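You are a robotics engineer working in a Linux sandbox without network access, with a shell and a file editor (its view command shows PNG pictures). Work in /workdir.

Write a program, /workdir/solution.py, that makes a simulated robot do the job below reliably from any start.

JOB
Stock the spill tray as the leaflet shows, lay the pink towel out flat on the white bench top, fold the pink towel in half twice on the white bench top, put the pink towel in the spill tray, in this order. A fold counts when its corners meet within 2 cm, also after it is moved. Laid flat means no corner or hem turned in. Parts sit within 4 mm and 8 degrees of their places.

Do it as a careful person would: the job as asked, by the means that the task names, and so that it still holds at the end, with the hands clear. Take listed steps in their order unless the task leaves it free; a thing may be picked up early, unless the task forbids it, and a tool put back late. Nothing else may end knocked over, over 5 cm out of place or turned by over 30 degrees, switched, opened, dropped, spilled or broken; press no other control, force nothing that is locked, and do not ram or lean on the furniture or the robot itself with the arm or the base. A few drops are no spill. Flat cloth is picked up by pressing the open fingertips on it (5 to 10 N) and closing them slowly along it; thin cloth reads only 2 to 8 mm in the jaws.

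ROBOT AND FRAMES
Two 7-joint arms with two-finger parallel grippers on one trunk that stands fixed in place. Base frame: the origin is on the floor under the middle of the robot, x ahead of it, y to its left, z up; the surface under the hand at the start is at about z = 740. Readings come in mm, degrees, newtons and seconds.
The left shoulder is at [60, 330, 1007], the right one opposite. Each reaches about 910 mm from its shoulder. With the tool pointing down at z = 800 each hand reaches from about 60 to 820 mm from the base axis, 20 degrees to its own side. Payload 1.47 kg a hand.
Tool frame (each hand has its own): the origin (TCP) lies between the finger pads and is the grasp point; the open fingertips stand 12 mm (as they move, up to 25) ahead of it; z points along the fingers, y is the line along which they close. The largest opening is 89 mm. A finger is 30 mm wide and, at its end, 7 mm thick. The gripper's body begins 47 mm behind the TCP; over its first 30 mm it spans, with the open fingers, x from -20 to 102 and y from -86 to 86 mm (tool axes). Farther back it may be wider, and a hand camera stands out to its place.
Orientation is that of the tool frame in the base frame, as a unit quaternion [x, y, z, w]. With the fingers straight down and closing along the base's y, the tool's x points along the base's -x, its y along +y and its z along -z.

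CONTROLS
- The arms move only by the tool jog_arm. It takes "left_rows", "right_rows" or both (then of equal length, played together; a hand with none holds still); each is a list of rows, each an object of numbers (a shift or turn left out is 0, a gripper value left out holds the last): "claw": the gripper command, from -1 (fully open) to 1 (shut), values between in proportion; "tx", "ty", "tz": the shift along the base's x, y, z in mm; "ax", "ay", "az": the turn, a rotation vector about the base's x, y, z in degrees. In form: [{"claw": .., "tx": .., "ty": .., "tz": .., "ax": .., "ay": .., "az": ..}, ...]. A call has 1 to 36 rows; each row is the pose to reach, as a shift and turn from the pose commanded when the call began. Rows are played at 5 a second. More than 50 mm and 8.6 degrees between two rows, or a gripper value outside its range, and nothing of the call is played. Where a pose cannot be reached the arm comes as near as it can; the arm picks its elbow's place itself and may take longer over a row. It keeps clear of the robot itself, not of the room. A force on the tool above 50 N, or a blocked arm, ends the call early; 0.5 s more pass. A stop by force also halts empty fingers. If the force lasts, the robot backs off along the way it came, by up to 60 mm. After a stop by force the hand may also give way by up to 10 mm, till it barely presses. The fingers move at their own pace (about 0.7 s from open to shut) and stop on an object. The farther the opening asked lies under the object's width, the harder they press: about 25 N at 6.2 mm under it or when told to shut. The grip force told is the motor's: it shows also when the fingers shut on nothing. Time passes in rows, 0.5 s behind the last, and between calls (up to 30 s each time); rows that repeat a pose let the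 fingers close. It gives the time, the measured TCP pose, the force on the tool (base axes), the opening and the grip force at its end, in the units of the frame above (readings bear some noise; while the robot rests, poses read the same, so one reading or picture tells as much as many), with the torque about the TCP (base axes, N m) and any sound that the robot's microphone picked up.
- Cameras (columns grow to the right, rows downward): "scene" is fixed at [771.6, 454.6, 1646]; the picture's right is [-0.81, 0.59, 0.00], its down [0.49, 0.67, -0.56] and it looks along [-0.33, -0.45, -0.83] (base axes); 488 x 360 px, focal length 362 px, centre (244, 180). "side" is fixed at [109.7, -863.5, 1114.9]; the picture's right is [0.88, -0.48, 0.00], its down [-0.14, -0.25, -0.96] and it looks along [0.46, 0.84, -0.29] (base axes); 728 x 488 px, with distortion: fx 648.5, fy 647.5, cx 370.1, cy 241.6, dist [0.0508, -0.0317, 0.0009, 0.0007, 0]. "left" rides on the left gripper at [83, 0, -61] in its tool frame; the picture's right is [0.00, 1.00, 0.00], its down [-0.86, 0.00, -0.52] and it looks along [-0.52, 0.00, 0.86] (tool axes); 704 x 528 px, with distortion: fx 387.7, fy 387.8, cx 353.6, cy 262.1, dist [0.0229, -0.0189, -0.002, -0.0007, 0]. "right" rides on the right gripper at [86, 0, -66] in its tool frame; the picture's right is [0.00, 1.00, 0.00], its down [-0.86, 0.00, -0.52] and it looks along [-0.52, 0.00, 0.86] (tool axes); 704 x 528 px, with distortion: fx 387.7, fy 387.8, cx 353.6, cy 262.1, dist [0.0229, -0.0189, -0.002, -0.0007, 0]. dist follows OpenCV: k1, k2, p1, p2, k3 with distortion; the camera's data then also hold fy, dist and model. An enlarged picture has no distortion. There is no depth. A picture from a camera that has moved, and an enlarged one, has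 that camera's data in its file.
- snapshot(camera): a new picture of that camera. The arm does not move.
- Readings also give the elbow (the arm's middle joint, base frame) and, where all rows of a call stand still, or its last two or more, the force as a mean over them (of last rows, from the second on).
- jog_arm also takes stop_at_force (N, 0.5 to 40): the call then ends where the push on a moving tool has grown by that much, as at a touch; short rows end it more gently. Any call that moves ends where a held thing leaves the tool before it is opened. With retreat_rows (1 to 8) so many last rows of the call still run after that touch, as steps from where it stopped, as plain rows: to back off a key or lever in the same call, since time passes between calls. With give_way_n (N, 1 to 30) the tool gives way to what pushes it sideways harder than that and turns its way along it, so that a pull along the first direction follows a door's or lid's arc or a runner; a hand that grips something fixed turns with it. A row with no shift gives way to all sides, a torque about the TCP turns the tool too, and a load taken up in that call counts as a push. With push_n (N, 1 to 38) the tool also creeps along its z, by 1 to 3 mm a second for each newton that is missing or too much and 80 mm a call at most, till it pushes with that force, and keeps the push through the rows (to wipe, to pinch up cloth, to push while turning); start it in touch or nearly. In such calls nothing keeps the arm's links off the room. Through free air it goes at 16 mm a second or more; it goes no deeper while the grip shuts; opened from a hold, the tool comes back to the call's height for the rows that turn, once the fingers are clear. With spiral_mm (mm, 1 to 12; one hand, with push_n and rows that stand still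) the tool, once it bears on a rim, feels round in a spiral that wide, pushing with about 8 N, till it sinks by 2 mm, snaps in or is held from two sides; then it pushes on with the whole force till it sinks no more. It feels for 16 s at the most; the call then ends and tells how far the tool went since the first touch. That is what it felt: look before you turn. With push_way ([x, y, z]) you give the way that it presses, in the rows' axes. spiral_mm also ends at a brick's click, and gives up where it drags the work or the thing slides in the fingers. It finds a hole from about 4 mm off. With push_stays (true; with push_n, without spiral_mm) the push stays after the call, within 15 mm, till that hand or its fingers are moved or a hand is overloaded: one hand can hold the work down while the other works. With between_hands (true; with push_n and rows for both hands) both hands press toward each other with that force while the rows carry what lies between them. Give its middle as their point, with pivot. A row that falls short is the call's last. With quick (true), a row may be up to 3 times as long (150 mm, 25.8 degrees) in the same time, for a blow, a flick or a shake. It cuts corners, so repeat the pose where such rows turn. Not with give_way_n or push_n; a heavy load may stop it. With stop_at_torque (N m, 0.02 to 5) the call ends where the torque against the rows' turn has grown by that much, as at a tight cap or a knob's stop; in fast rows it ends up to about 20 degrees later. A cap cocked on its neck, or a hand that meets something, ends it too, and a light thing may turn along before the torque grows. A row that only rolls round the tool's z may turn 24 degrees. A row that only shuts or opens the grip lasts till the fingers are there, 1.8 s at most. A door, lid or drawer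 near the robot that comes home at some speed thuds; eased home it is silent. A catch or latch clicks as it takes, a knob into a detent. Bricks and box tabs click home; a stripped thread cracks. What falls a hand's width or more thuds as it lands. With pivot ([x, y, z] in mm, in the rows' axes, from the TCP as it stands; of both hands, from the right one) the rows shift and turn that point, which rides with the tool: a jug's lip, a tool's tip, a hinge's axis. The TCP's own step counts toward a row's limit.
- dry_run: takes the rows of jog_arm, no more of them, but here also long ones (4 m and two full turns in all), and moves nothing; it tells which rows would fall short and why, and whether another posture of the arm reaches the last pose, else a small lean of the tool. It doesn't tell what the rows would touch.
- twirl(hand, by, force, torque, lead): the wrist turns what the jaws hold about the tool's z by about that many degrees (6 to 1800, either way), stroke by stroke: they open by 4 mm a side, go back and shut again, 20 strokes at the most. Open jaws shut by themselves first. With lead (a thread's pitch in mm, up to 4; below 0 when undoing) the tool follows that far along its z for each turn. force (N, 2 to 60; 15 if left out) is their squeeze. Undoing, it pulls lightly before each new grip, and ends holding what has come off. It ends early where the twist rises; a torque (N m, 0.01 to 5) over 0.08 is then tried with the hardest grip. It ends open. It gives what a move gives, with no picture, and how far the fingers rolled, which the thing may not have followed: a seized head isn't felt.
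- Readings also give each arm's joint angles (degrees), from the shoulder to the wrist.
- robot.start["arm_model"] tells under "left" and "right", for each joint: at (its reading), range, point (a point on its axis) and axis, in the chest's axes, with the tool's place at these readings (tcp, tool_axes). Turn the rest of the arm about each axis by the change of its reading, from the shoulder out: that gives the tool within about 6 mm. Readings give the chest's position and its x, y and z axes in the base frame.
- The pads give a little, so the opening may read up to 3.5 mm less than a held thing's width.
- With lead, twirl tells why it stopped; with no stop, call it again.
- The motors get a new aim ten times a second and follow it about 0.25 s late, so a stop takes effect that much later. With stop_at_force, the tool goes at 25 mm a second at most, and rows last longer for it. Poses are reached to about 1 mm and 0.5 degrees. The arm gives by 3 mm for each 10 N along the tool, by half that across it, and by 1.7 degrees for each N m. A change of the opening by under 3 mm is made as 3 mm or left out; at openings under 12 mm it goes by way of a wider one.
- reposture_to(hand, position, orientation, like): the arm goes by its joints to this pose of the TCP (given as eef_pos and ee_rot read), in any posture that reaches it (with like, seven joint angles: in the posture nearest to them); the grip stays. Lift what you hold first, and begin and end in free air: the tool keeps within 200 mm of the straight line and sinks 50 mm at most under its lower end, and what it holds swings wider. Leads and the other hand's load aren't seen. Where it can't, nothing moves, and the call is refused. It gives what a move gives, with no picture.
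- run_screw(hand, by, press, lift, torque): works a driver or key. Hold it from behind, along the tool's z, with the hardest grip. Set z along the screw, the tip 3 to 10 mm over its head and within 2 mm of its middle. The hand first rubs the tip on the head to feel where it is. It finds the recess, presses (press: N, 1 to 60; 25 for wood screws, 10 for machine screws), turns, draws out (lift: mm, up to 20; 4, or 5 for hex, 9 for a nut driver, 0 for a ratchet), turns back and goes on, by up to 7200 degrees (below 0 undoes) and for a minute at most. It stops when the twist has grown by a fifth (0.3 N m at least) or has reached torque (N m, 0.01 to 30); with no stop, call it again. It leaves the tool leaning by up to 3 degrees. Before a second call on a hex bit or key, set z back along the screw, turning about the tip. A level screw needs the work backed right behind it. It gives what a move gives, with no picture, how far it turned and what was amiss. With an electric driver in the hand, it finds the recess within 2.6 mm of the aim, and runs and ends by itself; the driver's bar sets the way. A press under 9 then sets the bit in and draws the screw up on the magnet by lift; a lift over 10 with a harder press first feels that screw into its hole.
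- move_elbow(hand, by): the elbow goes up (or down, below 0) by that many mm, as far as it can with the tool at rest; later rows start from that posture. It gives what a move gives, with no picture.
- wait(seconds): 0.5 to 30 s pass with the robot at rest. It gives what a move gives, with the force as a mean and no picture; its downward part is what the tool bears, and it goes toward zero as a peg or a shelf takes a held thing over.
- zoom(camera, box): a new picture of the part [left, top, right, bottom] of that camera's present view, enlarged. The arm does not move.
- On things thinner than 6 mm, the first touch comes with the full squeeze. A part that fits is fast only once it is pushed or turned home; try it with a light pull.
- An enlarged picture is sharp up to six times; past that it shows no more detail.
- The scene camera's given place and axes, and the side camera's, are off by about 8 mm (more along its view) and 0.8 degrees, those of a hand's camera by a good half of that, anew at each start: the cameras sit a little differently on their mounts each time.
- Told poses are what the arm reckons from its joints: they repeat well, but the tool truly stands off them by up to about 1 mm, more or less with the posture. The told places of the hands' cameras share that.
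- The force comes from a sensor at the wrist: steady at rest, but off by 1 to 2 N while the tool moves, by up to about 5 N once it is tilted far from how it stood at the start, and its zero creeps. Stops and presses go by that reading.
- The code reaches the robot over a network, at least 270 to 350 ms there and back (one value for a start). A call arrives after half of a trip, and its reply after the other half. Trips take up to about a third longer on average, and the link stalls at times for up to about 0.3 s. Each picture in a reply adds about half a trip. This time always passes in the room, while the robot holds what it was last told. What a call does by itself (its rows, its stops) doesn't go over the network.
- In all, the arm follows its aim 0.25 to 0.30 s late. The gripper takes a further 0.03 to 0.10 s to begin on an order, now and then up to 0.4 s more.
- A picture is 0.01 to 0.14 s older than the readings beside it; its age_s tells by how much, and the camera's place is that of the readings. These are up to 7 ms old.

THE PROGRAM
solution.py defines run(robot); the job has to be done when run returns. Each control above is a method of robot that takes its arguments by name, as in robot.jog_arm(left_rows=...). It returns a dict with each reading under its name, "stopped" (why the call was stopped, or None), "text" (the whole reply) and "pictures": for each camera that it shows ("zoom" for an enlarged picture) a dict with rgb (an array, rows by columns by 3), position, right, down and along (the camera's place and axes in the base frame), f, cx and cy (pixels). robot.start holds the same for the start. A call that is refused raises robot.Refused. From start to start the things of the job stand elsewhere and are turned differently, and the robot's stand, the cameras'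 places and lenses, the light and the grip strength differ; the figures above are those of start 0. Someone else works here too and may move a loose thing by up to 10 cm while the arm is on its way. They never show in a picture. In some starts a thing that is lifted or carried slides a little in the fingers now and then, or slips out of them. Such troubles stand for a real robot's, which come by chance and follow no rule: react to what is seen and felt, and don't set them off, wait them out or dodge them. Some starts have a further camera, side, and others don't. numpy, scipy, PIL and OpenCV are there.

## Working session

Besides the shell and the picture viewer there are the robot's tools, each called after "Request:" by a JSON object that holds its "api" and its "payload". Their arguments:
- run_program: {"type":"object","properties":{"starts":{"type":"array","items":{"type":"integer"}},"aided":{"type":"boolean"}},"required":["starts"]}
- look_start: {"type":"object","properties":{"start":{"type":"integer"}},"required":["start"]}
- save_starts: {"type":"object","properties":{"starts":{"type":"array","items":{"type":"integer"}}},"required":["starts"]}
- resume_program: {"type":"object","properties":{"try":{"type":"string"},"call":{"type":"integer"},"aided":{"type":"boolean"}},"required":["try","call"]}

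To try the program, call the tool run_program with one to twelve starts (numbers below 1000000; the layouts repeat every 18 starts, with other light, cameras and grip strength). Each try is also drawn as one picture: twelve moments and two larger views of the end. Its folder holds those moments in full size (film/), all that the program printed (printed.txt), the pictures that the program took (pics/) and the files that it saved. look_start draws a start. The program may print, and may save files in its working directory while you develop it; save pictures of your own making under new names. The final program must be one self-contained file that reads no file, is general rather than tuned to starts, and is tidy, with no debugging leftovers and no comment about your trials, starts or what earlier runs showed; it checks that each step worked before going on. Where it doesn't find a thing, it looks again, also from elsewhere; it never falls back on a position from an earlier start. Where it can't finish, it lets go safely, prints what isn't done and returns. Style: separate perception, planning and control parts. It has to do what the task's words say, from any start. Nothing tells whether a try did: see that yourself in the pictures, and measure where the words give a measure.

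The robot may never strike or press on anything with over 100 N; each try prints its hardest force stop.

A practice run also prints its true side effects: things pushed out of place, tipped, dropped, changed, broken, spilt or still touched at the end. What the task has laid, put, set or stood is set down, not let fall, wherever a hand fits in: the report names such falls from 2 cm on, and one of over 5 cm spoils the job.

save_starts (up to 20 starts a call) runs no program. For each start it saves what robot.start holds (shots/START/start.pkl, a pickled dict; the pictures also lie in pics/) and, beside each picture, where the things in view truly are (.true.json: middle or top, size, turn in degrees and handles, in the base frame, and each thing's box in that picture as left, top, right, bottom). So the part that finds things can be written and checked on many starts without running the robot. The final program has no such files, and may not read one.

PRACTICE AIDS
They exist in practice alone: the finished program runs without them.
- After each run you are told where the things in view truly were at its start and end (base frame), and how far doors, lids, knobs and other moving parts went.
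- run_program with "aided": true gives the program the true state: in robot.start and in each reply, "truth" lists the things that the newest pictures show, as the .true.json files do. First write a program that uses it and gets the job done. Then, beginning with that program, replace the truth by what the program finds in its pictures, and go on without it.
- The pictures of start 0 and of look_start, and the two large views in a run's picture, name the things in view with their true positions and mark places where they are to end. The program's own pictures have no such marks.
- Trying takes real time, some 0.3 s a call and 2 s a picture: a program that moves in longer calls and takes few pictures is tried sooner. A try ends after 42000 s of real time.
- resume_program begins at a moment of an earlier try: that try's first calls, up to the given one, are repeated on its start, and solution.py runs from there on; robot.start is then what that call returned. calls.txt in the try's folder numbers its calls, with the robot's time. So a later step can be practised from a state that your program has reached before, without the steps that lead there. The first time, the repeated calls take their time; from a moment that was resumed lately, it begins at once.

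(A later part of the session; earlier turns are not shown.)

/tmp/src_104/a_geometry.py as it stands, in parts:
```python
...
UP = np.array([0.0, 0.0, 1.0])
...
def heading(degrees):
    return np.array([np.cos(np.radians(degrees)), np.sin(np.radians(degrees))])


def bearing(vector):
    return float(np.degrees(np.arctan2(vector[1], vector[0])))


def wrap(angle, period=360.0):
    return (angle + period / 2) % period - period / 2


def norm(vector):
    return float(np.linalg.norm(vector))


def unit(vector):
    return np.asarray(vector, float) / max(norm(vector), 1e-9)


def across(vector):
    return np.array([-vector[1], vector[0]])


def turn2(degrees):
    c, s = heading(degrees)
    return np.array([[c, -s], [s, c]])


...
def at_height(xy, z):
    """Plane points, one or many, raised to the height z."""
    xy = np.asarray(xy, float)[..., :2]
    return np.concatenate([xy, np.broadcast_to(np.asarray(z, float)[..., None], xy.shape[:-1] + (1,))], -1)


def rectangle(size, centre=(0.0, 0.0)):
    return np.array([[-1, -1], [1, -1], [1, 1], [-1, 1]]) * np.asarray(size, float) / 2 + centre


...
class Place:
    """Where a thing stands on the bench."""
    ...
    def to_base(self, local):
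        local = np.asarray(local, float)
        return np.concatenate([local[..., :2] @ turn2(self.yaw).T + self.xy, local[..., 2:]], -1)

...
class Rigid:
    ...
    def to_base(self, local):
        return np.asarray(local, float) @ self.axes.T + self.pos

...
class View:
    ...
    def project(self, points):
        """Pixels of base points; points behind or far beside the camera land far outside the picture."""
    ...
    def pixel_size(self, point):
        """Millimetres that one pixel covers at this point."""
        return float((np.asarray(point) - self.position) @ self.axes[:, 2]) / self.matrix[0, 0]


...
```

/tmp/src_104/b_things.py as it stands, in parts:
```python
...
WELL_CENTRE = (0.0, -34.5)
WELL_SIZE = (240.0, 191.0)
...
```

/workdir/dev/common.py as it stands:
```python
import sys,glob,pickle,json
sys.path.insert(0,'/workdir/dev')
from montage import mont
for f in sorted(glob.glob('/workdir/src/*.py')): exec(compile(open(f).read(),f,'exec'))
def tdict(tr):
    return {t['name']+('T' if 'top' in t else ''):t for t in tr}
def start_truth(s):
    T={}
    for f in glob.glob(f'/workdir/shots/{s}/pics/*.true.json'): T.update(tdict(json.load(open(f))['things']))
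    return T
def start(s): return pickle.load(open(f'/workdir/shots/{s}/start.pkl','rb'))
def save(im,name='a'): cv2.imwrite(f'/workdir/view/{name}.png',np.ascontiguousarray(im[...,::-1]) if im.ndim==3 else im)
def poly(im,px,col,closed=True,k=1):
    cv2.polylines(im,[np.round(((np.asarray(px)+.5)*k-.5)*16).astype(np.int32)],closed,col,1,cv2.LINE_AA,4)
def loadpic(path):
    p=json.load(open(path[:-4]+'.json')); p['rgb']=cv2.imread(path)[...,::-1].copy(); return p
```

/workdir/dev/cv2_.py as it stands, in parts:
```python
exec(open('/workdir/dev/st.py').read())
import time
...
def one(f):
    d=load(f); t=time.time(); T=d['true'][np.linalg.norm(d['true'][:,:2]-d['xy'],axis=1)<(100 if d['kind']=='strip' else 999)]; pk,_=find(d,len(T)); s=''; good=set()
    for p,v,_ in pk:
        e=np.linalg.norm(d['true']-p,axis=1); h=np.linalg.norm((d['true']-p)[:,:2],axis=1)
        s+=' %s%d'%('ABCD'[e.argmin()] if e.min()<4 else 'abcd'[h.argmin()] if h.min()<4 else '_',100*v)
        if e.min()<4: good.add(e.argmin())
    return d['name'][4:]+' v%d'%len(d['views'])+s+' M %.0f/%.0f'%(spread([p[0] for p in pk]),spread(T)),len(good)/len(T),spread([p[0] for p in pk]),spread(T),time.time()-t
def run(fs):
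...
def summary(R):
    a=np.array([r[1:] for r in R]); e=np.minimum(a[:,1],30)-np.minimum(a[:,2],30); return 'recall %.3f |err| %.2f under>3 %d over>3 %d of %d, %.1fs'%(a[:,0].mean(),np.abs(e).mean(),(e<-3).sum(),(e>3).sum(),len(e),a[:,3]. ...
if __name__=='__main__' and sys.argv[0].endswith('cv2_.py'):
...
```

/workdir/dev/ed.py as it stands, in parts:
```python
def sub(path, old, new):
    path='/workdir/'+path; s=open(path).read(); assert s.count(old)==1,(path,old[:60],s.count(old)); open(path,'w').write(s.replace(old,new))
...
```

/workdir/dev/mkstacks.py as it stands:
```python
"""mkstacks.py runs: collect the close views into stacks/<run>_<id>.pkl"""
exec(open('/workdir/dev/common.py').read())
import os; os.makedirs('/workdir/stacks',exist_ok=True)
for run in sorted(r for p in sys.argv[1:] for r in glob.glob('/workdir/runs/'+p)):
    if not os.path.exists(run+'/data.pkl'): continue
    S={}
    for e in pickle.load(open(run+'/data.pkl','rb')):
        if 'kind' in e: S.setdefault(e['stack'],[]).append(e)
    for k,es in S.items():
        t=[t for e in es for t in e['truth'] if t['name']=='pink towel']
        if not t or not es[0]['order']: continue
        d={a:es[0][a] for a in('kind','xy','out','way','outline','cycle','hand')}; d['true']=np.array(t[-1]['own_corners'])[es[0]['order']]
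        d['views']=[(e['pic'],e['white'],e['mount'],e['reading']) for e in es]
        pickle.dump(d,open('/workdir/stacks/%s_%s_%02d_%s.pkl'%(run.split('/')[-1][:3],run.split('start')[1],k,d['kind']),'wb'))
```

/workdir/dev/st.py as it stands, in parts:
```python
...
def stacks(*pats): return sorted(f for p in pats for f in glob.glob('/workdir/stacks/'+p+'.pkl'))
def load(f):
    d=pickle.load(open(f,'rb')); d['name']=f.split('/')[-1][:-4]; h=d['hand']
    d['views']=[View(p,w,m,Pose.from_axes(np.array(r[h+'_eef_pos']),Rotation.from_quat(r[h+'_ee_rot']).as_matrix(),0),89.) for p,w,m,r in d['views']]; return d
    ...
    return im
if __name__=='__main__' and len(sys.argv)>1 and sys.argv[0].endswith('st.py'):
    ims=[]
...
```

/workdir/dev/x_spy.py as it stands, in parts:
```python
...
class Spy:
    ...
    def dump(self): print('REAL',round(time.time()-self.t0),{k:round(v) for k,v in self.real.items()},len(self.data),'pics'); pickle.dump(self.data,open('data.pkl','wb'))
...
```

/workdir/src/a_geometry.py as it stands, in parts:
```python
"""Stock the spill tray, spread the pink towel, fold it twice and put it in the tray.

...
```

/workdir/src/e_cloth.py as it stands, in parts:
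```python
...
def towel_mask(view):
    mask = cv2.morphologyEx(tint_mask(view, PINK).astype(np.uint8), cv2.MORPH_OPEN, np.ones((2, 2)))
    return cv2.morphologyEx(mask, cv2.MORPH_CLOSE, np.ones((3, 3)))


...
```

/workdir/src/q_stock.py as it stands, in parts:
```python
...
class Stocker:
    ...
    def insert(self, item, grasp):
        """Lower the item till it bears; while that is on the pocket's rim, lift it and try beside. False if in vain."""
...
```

```bash
cd /workdir; cat > dev/cv3.py <<'E'
exec(open('/workdir/dev/st.py').read())
import time
P=dict(px=0.6,fine=0.25,m0=0.02,leg=10.,past=6.,lam=0.6,tol=1,kap=14.,half=2.4,ts=0.3,chroma=1.5,blur=0.45,base=0.15,strip=1.3,mix=0.3,sep=3.8,pmin=-45,pmax=60,open=2.5,tip=0.,low=0.,share=0.3,roll=0,top=1.,ext=14,post=0.,yaw=20,nw=36,band=0.,cover=0.,lo=0.,hi=1.,p=1.)
class EdgeMap:
    def __init__(self,view,point):
        self.view=view; mm=view.pixel_size(point); self.k=mm/P['px']
        im=np.log(cv2.resize(view.rgb,None,fx=2*self.k,fy=2*self.k,interpolation=cv2.INTER_AREA).astype(np.float32)+12); mm=P['px']/2
        im=cv2.transform(im,np.eye(3)*P['chroma']+(1-P['chroma'])/3); im=cv2.GaussianBlur(im,(0,0),P['fine']/mm)
        gx,gy=(cv2.Sobel(im,-1,*o,scale=1/8/mm) for o in((1,0),(0,1))); w=np.ones((1,3))/3
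        T=cv2.GaussianBlur(np.dstack([cv2.transform(gx*gx-gy*gy,w),cv2.transform(2*gx*gy,w)]),(0,0),P['ts']/mm)
        m=np.hypot(T[...,0],T[...,1])**.5; n=int(P['open']/mm)|1
        m=cv2.morphologyEx(m,cv2.MORPH_TOPHAT,cv2.getStructuringElement(cv2.MORPH_ELLIPSE,(n,n)))
        small=lambda a:cv2.resize(a,(im.shape[1]//2,im.shape[0]//2),interpolation=cv2.INTER_AREA)
        if not hasattr(view,'pink'): view.pink=towel_mask(view)
        pink=small(view.pink); self.pink=cv2.dilate(pink,np.ones((int(4.5/P['px'])|1,)*2))
        self.e=e=small(m*m/(m*m+P['m0']**2))*cv2.dilate(pink,np.ones((int(10/P['px'])|1,)*2)); T=small(T); th=np.arctan2(T[...,1],T[...,0]); NW=P['nw']
        self.E=[cv2.dilate(e*np.exp(-P['kap']*(1+np.cos(th-np.float32(4*np.pi*j/NW)))/2),cv2.getStructuringElement(P['tol']%2==0 and cv2.MORPH_CROSS or cv2.MORPH_RECT,(3,3) if P['tol'] else (1,1))) for j in range(NW//2)]
    def cells(self,p): return np.round((self.view.project(p)+.5)*self.k-.5).astype(np.int32)
    def index(self,p):
        q=self.cells(p); return np.ravel_multi_index((q[...,1],q[...,0]),self.e.shape,mode='clip')
    def legs(self,lines):
        free=np.ones(self.e.shape,np.float32); NW=P['nw']
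        cv2.polylines(free,[self.cells(p) for p in lines],False,P['share'],int(round(2*P['strip']/P['px'])))
        return np.dstack([cv2.filter2D(self.E[j%(NW//2)]*free,-1,KERN[j]) for j in range(NW)]).reshape(-1,NW)
def kernels():
    n=int(P['leg']/P['px']); Y,X=np.mgrid[-n-1:n+2,-n-1:n+2]*P['px']; out=[]
    for a in np.arange(P['nw'])*2*np.pi/P['nw']:
        u,v=X*np.cos(a)+Y*np.sin(a),Y*np.cos(a)-X*np.sin(a); w=np.exp(-.5*(v/P['blur'])**2)
        A,B=w*((u>0.3)&(u<P['leg']))*(1+P['tip']*(u<4)),w*((u<-1.5)&(u>-P['past'])); out.append((A/A.sum()-P['lam']*B/B.sum()).astype(np.float32))
    return out
def find(d,count=4):
    global KERN; KERN=kernels(); NW=P['nw']
    way=d['way']; side=across(way)*np.sign(d['out']@across(way)); z0=740+4*d['kind'].startswith('tray')
    g=np.stack(np.meshgrid(np.arange(-42,22.),np.arange(-42,22.),np.arange(2,42.),indexing='ij'),-1).reshape(-1,3); g=g[g.sum(1)%2==0]
    pts=g@np.array([[*way,0],[*side,0],[0,0,1]])+[*d['xy'],z0]; mid=at_height(d['xy']-8*(way+side),z0+12)
    maps=[EdgeMap(v,mid) for v in d['views'] if P['lo']<=unit(v.position-mid)[2]<=P['hi']]
    for m in maps:
        if unit(m.view.position-mid)[2]>0.85: pts=pts[m.pink.flat[m.index(pts)]>0]
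    D=np.array([[at_height(heading(p)[0]*(turn2(yaw)@-w),heading(p)[1]) for yaw in np.linspace(-1,1,5)*P['yaw'] for p in range(P['pmin'],P['pmax'],15)] for w in(way,side)])
    prior=(P['low']*np.abs(D[...,2]-.1)).astype(np.float32)
    for m in maps:
        dp=m.view.project(mid+D)-m.view.project(mid); m.J=np.round(np.arctan2(dp[...,1],dp[...,0])/(2*np.pi)*NW).astype(int)%NW
        m.I=np.array([m.index(pts+dz*UP) for dz in(-P['half'],P['half'])]); m.W=np.eye(NW,dtype=np.float32)[:,m.J.ravel()]
    found=[]
    for _ in range(count):
        lines=[f[2]+dz*UP for f in found for dz in(-P['half'],P['half'])]; S=[]; seen=0
        for m in maps:
            R=m.legs(lines); S.append((2-P['top'])*R[m.I[0]]+P['top']*R[m.I[1]]); H=np.zeros(m.e.shape,np.float32)
            for f in sorted(found,key=lambda f:f[0][2]): cv2.fillPoly(H,[m.cells(np.vstack([f[2],f[2][0]+f[2][-1]-f[0]])+at_height(P['cover']*(way+side),-2.4))],float(f[0][2]))
            seen=seen+(H.flat[m.I[0]]<pts[:,2]).astype(np.float32)+(H.flat[m.I[1]]<pts[:,2])
        S=(np.hstack(S)@np.vstack([m.W for m in maps])/np.float32(len(maps)*2)).reshape(len(pts),2,-1)-prior; Sm=S.max(-1)
        V=(1-P['mix'])*Sm.min(1)+P['mix']*Sm.max(1)-P['base']*seen/len(maps)/2
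        for f in found: V[np.linalg.norm(pts-f[0],axis=1)<P['sep']]=-9
        if len(found)==count-1 and min(f[0][2] for f in found)>z0+5: V[pts[:,2]>z0+4]-=P['post']
        i=V.argmax(); c=pts[i]; a,b=D[[0,1],S[i].argmax(-1)]; lv=lambda u:at_height(unit(u[:2]),0); e=P['ext']
        found.append((c,V[i],np.array([c+e*a+40*lv(a),c+e*a,c,c+e*b,c+e*b+40*lv(b)])))
    return found,maps
def spread(c): c=np.array(c)[:,:2]; return np.linalg.norm(c[:,None]-c,axis=2).max()
def one(f):
    d=load(f); t=time.time(); T=d['true'][np.linalg.norm(d['true'][:,:2]-d['xy'],axis=1)<(100 if d['kind']=='strip' else 999)]; pk,_=find(d,len(T)); s=''; good=set()
    for p,v,_ in pk:
        e=np.linalg.norm(d['true']-p,axis=1); h=np.linalg.norm((d['true']-p)[:,:2],axis=1)
        s+=' %s%d'%('ABCD'[e.argmin()] if e.min()<4 else 'abcd'[h.argmin()] if h.min()<4 else '_',100*v)
    C=np.array([p[0] for p in pk]); rec=max(np.mean(np.clip(1.6-np.linalg.norm((C[list(q)]-T)*[1,1,.5],axis=1)/4,0,1)) for q in itertools.permutations(range(len(T))))
    return d['name'][4:]+' v%d'%len(d['views'])+s+' M %.0f/%.0f'%(spread(C),spread(T)),rec,spread(C),spread(T),time.time()-t
def run(fs):
    from multiprocessing import Pool; cv2.setNumThreads(1)
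    with Pool(2) as p: return p.map(one,fs,1)
def summary(R):
    a=np.array([r[1:] for r in R]); e=np.minimum(a[:,1],30)-np.minimum(a[:,2],30); return 'recall %.3f |err| %.2f under>3 %d over>3 %d of %d, %.1fs'%(a[:,0].mean(),np.abs(e).mean(),(e<-3).sum(),(e>3).sum(),len(e),a[:,3].mean())
if __name__=='__main__' and sys.argv[0].endswith('cv3.py'):
    fs=stacks(*[a for a in sys.argv[1:] if '=' not in a]); P0=dict(P)
    for var in [a for a in sys.argv[1:] if '=' in a] or ['']:
        P.update(P0); P.update(eval('dict(%s)'%var)); R=run(fs)
        if not var: print('\n'.join(r[0] for r in R if r[1]<0.85))
        print(var,summary(R),flush=True)
E
export OMP_NUM_THREADS=1 OPENBLAS_NUM_THREADS=1; time python3 dev/cv3.py '129*_tray' '129*bench'
```

```text
72_13_bench v9 A63 C38 _35 B24 M 26/26
72_14_tray v8 C64 B62 D40 d22 M 33/31
73_08_bench v9 A60 C40 d46 _33 M 24/23
73_09_tray v8 C56 D46 A39 _29 M 23/24
73_13_bench v9 A59 C36 _29 _19 M 32/27
73_14_tray v8 D50 C47 A43 _25 M 35/43
73_18_bench v9 A57 d40 _33 _30 M 28/23
73_19_tray v8 D50 C50 A35 d30 M 27/29
75_03_bench v9 B58 C44 d37 _29 M 36/27
75_04_tray v8 B57 C50 D47 _30 M 24/24
75_08_bench v9 A64 _42 D39 c27 M 16/18
75_09_tray v8 B60 D52 C42 _29 M 10/10
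75_13_bench v9 A65 D52 b44 C34 M 23/22
75_18_bench v9 A59 D55 C39 _23 M 43/19
75_19_tray v8 A69 D52 B52 _34 M 17/17
76_09_bench v8 A59 C58 D53 _32 M 28/26
79_03_bench v8 C51 D29 A26 _20 M 48/19
79_04_tray v7 D66 B59 d19 _17 M 34/187
79_09_tray v7 D60 B56 _23 C21 M 51/33
79_13_bench v8 C62 A59 _31 _27 M 36/37
80_03_bench v8 A62 C41 _37 _28 M 28/30
80_06_bench v9 A66 B45 C41 _48 M 31/27
80_07_tray v6 A62 C42 B38 _29 M 46/24
80_11_bench v8 A56 C44 D52 _31 M 24/25
80_12_tray v6 B67 D46 C29 _27 M 53/13
80_16_bench v9 A54 D46 _41 C31 M 41/41
81_03_bench v9 A53 C42 D32 _31 M 30/28
81_04_tray v7 C57 B41 d28 C21 M 32/30
81_09_tray v6 A69 D61 B56 _28 M 64/38
81_13_bench v8 a51 C44 D38 _30 M 44/44
83_08_bench v9 B59 C34 d36 _23 M 30/23
83_09_tray v8 B64 _38 C33 _35 M 36/26
 recall 0.788 |err| 1.81 under>3 0 over>3 9 of 50, 3.0s
real	1m15.657s
user	2m22.301s
sys	0m4.905s
```

```bash
cd /workdir; grep -n "RIM\|TRAY_TOP\b.*=\|WELL_.*=" src/b_things.py | head -5
python3 - <<'E'
import sys; sys.path.insert(0,'dev')
from ed import *
sub('dev/mkstacks.py',"        d['views']=","        d['things']={t['name']:t for e in es for t in e['truth'] if 'centre' in t}\n        d['views']=")
E
python3 dev/mkstacks.py '129_*'
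cat > dev/cv4.py <<'E'
exec(open('/workdir/dev/st.py').read())
import time,os
P=dict(px=0.5,fine=0.25,m0=0.02,leg=10.,past=6.,lam=0.6,tol=1,kap=14.,half=2.4,ts=0.3,chroma=1.5,blur=0.45,strip=1.3,sep=3.5,pmin=-60,pmax=61,open=2.5,yaw=20,n=1500,lo=0.,hi=1.,low=0.03,stiff=0.25,only=None,align=0)
NW=36
class EdgeMap:
    def __init__(self,view,point,window=None):
        self.view=view; mm=view.pixel_size(point); self.k=mm/P['px']; self.point=point; self.off=np.zeros(2)
        im=np.log(cv2.resize(view.rgb,None,fx=2*self.k,fy=2*self.k,interpolation=cv2.INTER_AREA).astype(np.float32)+12); mm=P['px']/2
        im=cv2.transform(im,np.eye(3)*P['chroma']+(1-P['chroma'])/3); im=cv2.GaussianBlur(im,(0,0),P['fine']/mm)
        gx,gy=(cv2.Sobel(im,-1,*o,scale=1/8/mm) for o in((1,0),(0,1))); w=np.ones((1,3))/3
        T=cv2.GaussianBlur(np.dstack([cv2.transform(gx*gx-gy*gy,w),cv2.transform(2*gx*gy,w)]),(0,0),P['ts']/mm)
        m=np.hypot(T[...,0],T[...,1])**.5; n=int(P['open']/mm)|1
        m=cv2.morphologyEx(m,cv2.MORPH_TOPHAT,cv2.getStructuringElement(cv2.MORPH_ELLIPSE,(n,n)))
        small=lambda a:cv2.resize(a,(im.shape[1]//2,im.shape[0]//2),interpolation=cv2.INTER_AREA)
        self.cloth=pink=small(towel_mask(view)); self.pink=cv2.dilate(pink,np.ones((int(4.5/P['px'])|1,)*2))
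        self.clear=np.ones(pink.shape,np.float32) if window is None else cv2.fillPoly(np.zeros(pink.shape,np.float32),[self.cells(window)],1)
        self.clear[[0,-1]]=0; self.clear[:,[0,-1]]=0
        g=small(im.mean(2)); self.shade=g-(np.percentile(g[pink>0],70) if pink.any() else 0)
        self.e=e=small(m*m/(m*m+P['m0']**2))*cv2.dilate(pink,np.ones((int(10/P['px'])|1,)*2))*self.clear; T=small(T); th=np.arctan2(T[...,1],T[...,0])
        self.E=np.array([cv2.dilate(e*np.exp(-P['kap']*(1+np.cos(th-np.float32(4*np.pi*j/NW)))/2),np.ones((2*P['tol']+1,)*2)) for j in range(NW//2)])
    def cells(self,p): return np.round((self.view.project(p)+.5)*self.k-.5+self.off).astype(np.int32)
    def index(self,p):
        q=self.cells(p); return np.ravel_multi_index((q[...,1],q[...,0]),self.e.shape,mode='clip')
    def sector(self,D):
        dp=self.view.project(self.point+D)-self.view.project(self.point); return np.round(np.arctan2(dp[...,1],dp[...,0])/(2*np.pi)*NW).astype(int)%NW
    def along(self,p,D): return self.E.reshape(18,-1)[self.sector(D)%18,self.index(p)]
    def legs(self): return np.dstack([cv2.filter2D(self.E[j%18],-1,KERN[j]) for j in range(NW)]).reshape(-1,NW)
def kernels():
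    n=int(P['leg']/P['px']); Y,X=np.mgrid[-n-1:n+2,-n-1:n+2]*P['px']; out=[]
    for a in np.arange(NW)*2*np.pi/NW:
        u,v=X*np.cos(a)+Y*np.sin(a),Y*np.cos(a)-X*np.sin(a); w=np.exp(-.5*(v/P['blur'])**2)
        A,B=w*((u>0.3)&(u<P['leg'])),w*((u<-1.5)&(u>-P['past'])); out.append((A/A.sum()-P['lam']*B/B.sum()).astype(np.float32))
    return out
STEPS=np.array([-5.,-3.5,-2,1,2.5,4,6,8,10])
FACE=np.array([(2.5,2.5),(6,2.5),(2.5,6),(6,6),(10,3),(3,10)])
class Stack:
    def __init__(s,d):
        global KERN; KERN=kernels(); H=P['half']
        way=d['way']; side=across(way)*np.sign(d['out']@across(way)); tray=d['kind'].startswith('tray'); s.z0=z0=740+4*tray; window=None
        if tray: t=d['things']['spill tray']; window=at_height(Place(np.array(t['centre'][:2]),t['yaw']).to_base(rectangle(WELL_SIZE,WELL_CENTRE)),772.)
        g=np.stack(np.meshgrid(np.arange(-42,22.),np.arange(-42,22.),np.arange(3,44.),indexing='ij'),-1).reshape(-1,3); g=g[g.sum(1)%2==0]
        pts=g@np.array([[*way,0],[*side,0],[0,0,1]])+[*d['xy'],z0]; mid=at_height(d['xy']-8*(way+side),z0+12)
        s.maps=maps=[EdgeMap(v,mid,window) for v in d['views'] if P['only'] is None or P['only'](wrap(bearing(v.position-mid)-bearing(way+side)),np.degrees(np.arcsin(unit(v.position-mid)[2])))]
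        for m in maps:
            if unit(m.view.position-mid)[2]>0.85: pts=pts[(m.pink>=m.clear).flat[m.index(pts)]]
        s.D=D=np.array([[at_height(heading(p)[0]*(turn2(yaw)@-w),heading(p)[1]) for yaw in np.linspace(-1,1,5)*P['yaw'] for p in range(P['pmin'],P['pmax'],15)] for w in(way,side)])
        S=np.hstack([(R:=m.legs())[m.index(pts-H*UP)]+R[m.index(pts+H*UP)] for m in maps])@np.vstack([np.eye(NW,dtype=np.float32)[:,m.sector(D).ravel()] for m in maps])
        S=S.reshape(len(pts),2,-1)/np.float32(2*len(maps))-(P['low']*np.abs(D[...,2])).astype(np.float32); S[pts[:,2,None,None]+10*D[...,2]<z0+2]=-1
        B=S.argmax(-1); S=S.max(-1); V=.7*S.min(1)+.3*S.max(1); o=np.argsort(-V); fl=pts[o,2]==z0+3
        k=np.r_[o[~fl][:P['n']],o[fl][:P['n']//3]]; s.pts=pts=pts[k]; s.V=V[k]; s.L=L=D[[0,1],B[k]]
        n=np.cross(L[:,0],L[:,1]); n/=np.linalg.norm(n,axis=1,keepdims=True)*np.sign(n[:,2:]); s.n=n
        E=pts[:,None,None,None]+L[:,:,None,None]*STEPS[:,None]+n[:,None,None,None]*np.array([-H,H])[:,None,None]
        band=pts[:,None,None]+L[:,:,None]*STEPS[4:,None]; face=(pts+H*n)[:,None]+FACE@L; post=pts[:,None]+n[:,None]*np.array([-1.,0,1])[:,None]
        s.iE=[m.index(E) for m in maps]; s.iB=[m.index(band) for m in maps]; s.iF=[m.index(face) for m in maps]; s.iP=[m.index(post) for m in maps]
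        s.eE=np.array([m.along(E,L[:,:,None,None]) for m in maps]); s.eP=np.array([m.along(post,n[:,None]) for m in maps])
        get=lambda a,I:np.array([getattr(m,a).flat[i] for m,i in zip(maps,I)],np.float32)
        s.eB,s.eF,s.cF,s.sB,s.sF=get('e',s.iB),get('e',s.iF),get('cloth',s.iF),get('shade',s.iB),get('shade',s.iF)
        s.wide=np.array([-(L[:,::-1]@unit(m.view.position-mid))>0.45 for m in maps])
    def trace(s,i):
        legs=[]
        for l in(0,1):
            u=s.L[i,l]; line=[s.pts[i]+8*u]
            for _ in range(6):
                p=line[-1]+s.D[l][:,None,None]*np.arange(2,13.,2)[:,None]+np.array([-1,1])[:,None,None]*P['half']*UP
                u=s.D[l][np.argmax(np.mean([m.along(p,s.D[l][:,None,None]) for m in s.maps],(0,2,3))+P['stiff']*s.D[l]@u)]; line.append(line[-1]+8*u)
            legs.append(line)
        return np.array(legs[0][::-1]+[s.pts[i]]+legs[1])
    def features(s,found):
        H=P['half']; Hs=[]; Xs=[]
        for m in s.maps:
            h=np.where(m.clear>0,0,9999).astype(np.float32); x=np.zeros(h.shape,np.float32)
            for i,line in found:
                for dz in(-H,H): h=np.maximum(h,cv2.fillPoly(np.zeros_like(h),[m.cells(np.vstack([line,line[0]+line[-1]-s.pts[i]])+dz*UP)],float(s.pts[i,2])))
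                cv2.polylines(x,[m.cells(line+dz*UP) for dz in(-H,H)],False,1,int(round(2*P['strip']/P['px'])))
            Hs.append(h); Xs.append(x)
        z=s.pts[:,2].astype(np.float32); vis=lambda I:np.array([(h.flat[i].T<z+1.5).T for h,i in zip(Hs,I)],np.float32); new=lambda I:1-np.array([x.flat[i] for x,i in zip(Xs,I)])
        vE,nE=vis(s.iE),new(s.iE); vB=vis(s.iB)*s.wide[...,None]; vF=vis(s.iF); F={}
        own=(s.eE*vE*nE).mean(0); shared=(s.eE*(1-nE)).mean(0); hid=(s.eE*nE*(1-vE)).mean(0); seen=(vE*nE).mean(0)
        for e,name in enumerate(('bot','top')):
            for a,b,part in((0,3,'past'),(3,6,'near'),(6,9,'far')): F[name+part]=own[:,:,e,a:b].mean((1,2))
        F['minleg']=own[...,3:].mean((2,3)).min(1); F['minedge']=own[...,3:].mean((1,3)).min(1); F['maxpast']=own[...,:3].mean((2,3)).max(1)
        for a,b,part in((0,3,'past'),(3,6,'near'),(6,9,'far')):
            F['shared'+part]=shared[...,a:b].mean((1,2,3)); F['hid'+part]=hid[...,a:b].mean((1,2,3)); F['seen'+part]=seen[...,a:b].mean((1,2,3))
        F['post']=(s.eP*vis(s.iP)).mean((0,2)); F['band']=(s.eB*vB).mean((0,2,3)); F['face']=(s.eF*vF*new(s.iF)).mean((0,2)); F['bare']=((1-s.cF)*vF).mean((0,2))
        F['bshade']=(s.sB*vB).mean((0,2,3)); F['bdark']=(np.minimum(s.sB+.6,0)*vB).mean((0,2,3)); F['fshade']=(s.sF*vF).mean((0,2)); F['V']=s.V; F['tilt']=1-s.n[:,2]; F['skew']=np.abs((s.L[:,0]*s.L[:,1]).sum(1))
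        floor=(z==s.z0+3)*1.; C=s.pts[[i for i,_ in found]]; has=bool(len(C)) and C[:,2].min()<s.z0+5
        F['floor']=floor*(not has); F['floorlast']=floor*(not has and len(found)==3); F['floor2']=floor*has
        dist=np.linalg.norm(s.pts[:,None,:2]-C[:,:2],axis=2).min(1) if len(C) else 0*z; F['dist']=dist/20
        F['close']=np.exp(-(np.linalg.norm(s.pts[:,None]-C,axis=2).min(1)/4.5)**2) if len(C) else 0*z
        return F
def truth(d): return d['true'][np.linalg.norm(d['true'][:,:2]-d['xy'],axis=1)<(100 if d['kind']=='strip' else 999)]
def spread(c): c=np.array(c)[:,:2]; return np.linalg.norm(c[:,None]-c,axis=2).max()
def score(F,W): return sum(W[k]*F[k] for k in W)
def one(a):
    f,W,teach=a; d=load(f); t=time.time(); T=truth(d); s=Stack(d); res=[]
    E=np.linalg.norm((s.pts[:,None]-T)*[1,1,.8],axis=2); rounds=[]
    found=[]; left=list(range(len(T))); cache={}
    feats=lambda found:cache.get(k:=tuple(i for i,_ in found)) or cache.setdefault(k,s.features(found))
    while teach and left:
        F=feats(found); good=E[:,left].min(1)<2.8
        if not good.any(): break
        rounds.append(({k:np.float32(v) for k,v in F.items()},good)); i=np.argmax(np.where(good,score(F,W),-99)); left.pop(E[i,left].argmin()); found.append((i,s.trace(i)))
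    found=[]; txt=''; vs=[]
    for _ in T:
        V=score(feats(found),W); i=V.argmax(); found.append((i,s.trace(i))); vs.append(V[i])
        e=np.linalg.norm(d['true']-s.pts[i],axis=1); h=np.linalg.norm((d['true']-s.pts[i])[:,:2],axis=1)
        txt+=' %s%d'%('ABCD'[e.argmin()] if e.min()<4 else 'abcd'[h.argmin()] if h.min()<4 else '_',V[i])
    C=s.pts[[i for i,_ in found]]; rec=max(np.mean(np.clip(1.6-np.linalg.norm((C[list(q)]-T)*[1,1,.5],axis=1)/4,0,1)) for q in itertools.permutations(range(len(T))))
    return d['name']+' v%d'%len(s.maps)+txt+' M %.0f/%.0f'%(spread(C),spread(T))+' nocand '*int((E.min(0)>2.8).any())+''.join('ABCD'[k] for k in np.flatnonzero(E.min(0)>2.8)),rec,spread(C),spread(T),time.time()-t,rounds
def run(fs,W,teach=False):
    from multiprocessing import Pool; cv2.setNumThreads(1)
    with Pool(2) as p: return p.map(one,[(f,W,teach) for f in fs],1)
def summary(R):
    a=np.array([r[1:5] for r in R]); e=np.minimum(a[:,1],30)-np.minimum(a[:,2],30); return 'recall %.3f |err| %.2f under>3 %d over>3 %d of %d, %.1fs'%(a[:,0].mean(),np.abs(e).mean(),(e<-3).sum(),(e>3).sum(),len(e),a[:,3].mean())
def train(rounds,keys=None,reg=0.003):
    from scipy.optimize import minimize; from scipy.special import logsumexp,softmax
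    keys=keys or list(rounds[0][0]); X=[(np.array([F[k] for k in keys]).T,g) for F,g in rounds]
    def f(w):
        L=reg*w@w; G=2*reg*w
        for x,g in X: v=x@w; L+=logsumexp(v)-logsumexp(v[g]); G=G+softmax(v)@x-softmax(v[g])@x[g]
        return L,G
    r=minimize(f,np.zeros(len(keys)),jac=True,method='L-BFGS-B',options=dict(maxiter=80)); return dict(zip(keys,map(float,r.x.round(1)))),r.fun/len(X),np.mean([g[np.argmax(x@r.x)] for x,g in X])
if __name__=='__main__' and sys.argv[0].endswith('cv4.py'):
    fs=stacks(*[a for a in sys.argv[2:] if '=' not in a]); P0=dict(P); W=json.load(open('/workdir/dev/W.json')) if os.path.exists('/workdir/dev/W.json') else {'V':30}
    for var in [a for a in sys.argv[2:] if '=' in a] or ['']:
        P.update(P0); P.update(eval('dict(%s)'%var)); R=run(fs,W,sys.argv[1]=='train'); print(var,summary(R),flush=True)
        if sys.argv[1]=='train':
            rounds=[x for r in R for x in r[5]]; W1,*q=train(rounds); print(len(rounds),np.round(q,3).tolist())
            if not var: print(W1); json.dump(W1,open('/workdir/dev/W.json','w')); pickle.dump(rounds,open('/workdir/stacks/rounds','wb'))
        elif not var: print('\n'.join(r[0] for r in R if r[1]<0.85))
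E
export OMP_NUM_THREADS=1 OPENBLAS_NUM_THREADS=1; time python3 dev/cv4.py train '129*_tray2' '129*bench';  time python3 dev/cv4.py test '129*_tray' '129*bench'
```

```text
60:TRAY_TOP = BENCH_Z + 32.0
64:WELL_CENTRE = (0.0, -34.5)
65:WELL_SIZE = (240.0, 191.0)
 recall 0.283 |err| 23.40 under>3 50 over>3 0 of 50, 1.4s
199 [0.179, 0.965]
{'botpast': 2.7, 'botnear': 18.8, 'botfar': 2.1, 'toppast': 6.9, 'topnear': 14.7, 'topfar': 8.1, 'minleg': 18.4, 'minedge': 0.3, 'maxpast': -5.2, 'sharedpast': -1.0, 'hidpast': -3.3, 'seenpast': 3.0, 'sharednear': 3.0, 'hidnear': -0.6, 'seennear': -23.2, 'sharedfar': -15.6, 'hidfar': -3.0, 'seenfar': 1.2, 'post': 9.9, 'band': -5.4, 'face': 6.1, 'bare': -3.6, 'bshade': -6.8, 'bdark': -3.9, 'fshade': 3.7, 'V': 17.8, 'tilt': 3.3, 'skew': 0.6, 'floor': 4.0, 'floorlast': 3.6, 'floor2': -0.3, 'dist': -2.5, 'close': -11.5}
 recall 0.959 |err| 0.96 under>3 1 over>3 0 of 50, 1.4s
129_72_14_tray v8 C55 B48 D27 _9 M 32/31
129_79_03_bench v8 D54 C43 A24 _4 M 21/19
129_79_04_tray v7 D58 B48 C6 _4 M 48/187 nocand A
129_80_16_bench v9 A50 C45 B27 a10 M 7/41
129_81_04_tray v7 C57 B35 D31 _12 M 51/30
129_83_08_bench v9 B52 D47 C31 d15 M 23/23
129_83_09_tray v8 B56 D42 C28 _14 M 26/26 nocand A
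real	0m39.391s
user	1m10.533s
sys	0m2.325s

real	0m35.088s
user	1m4.956s
sys	0m2.683s
```

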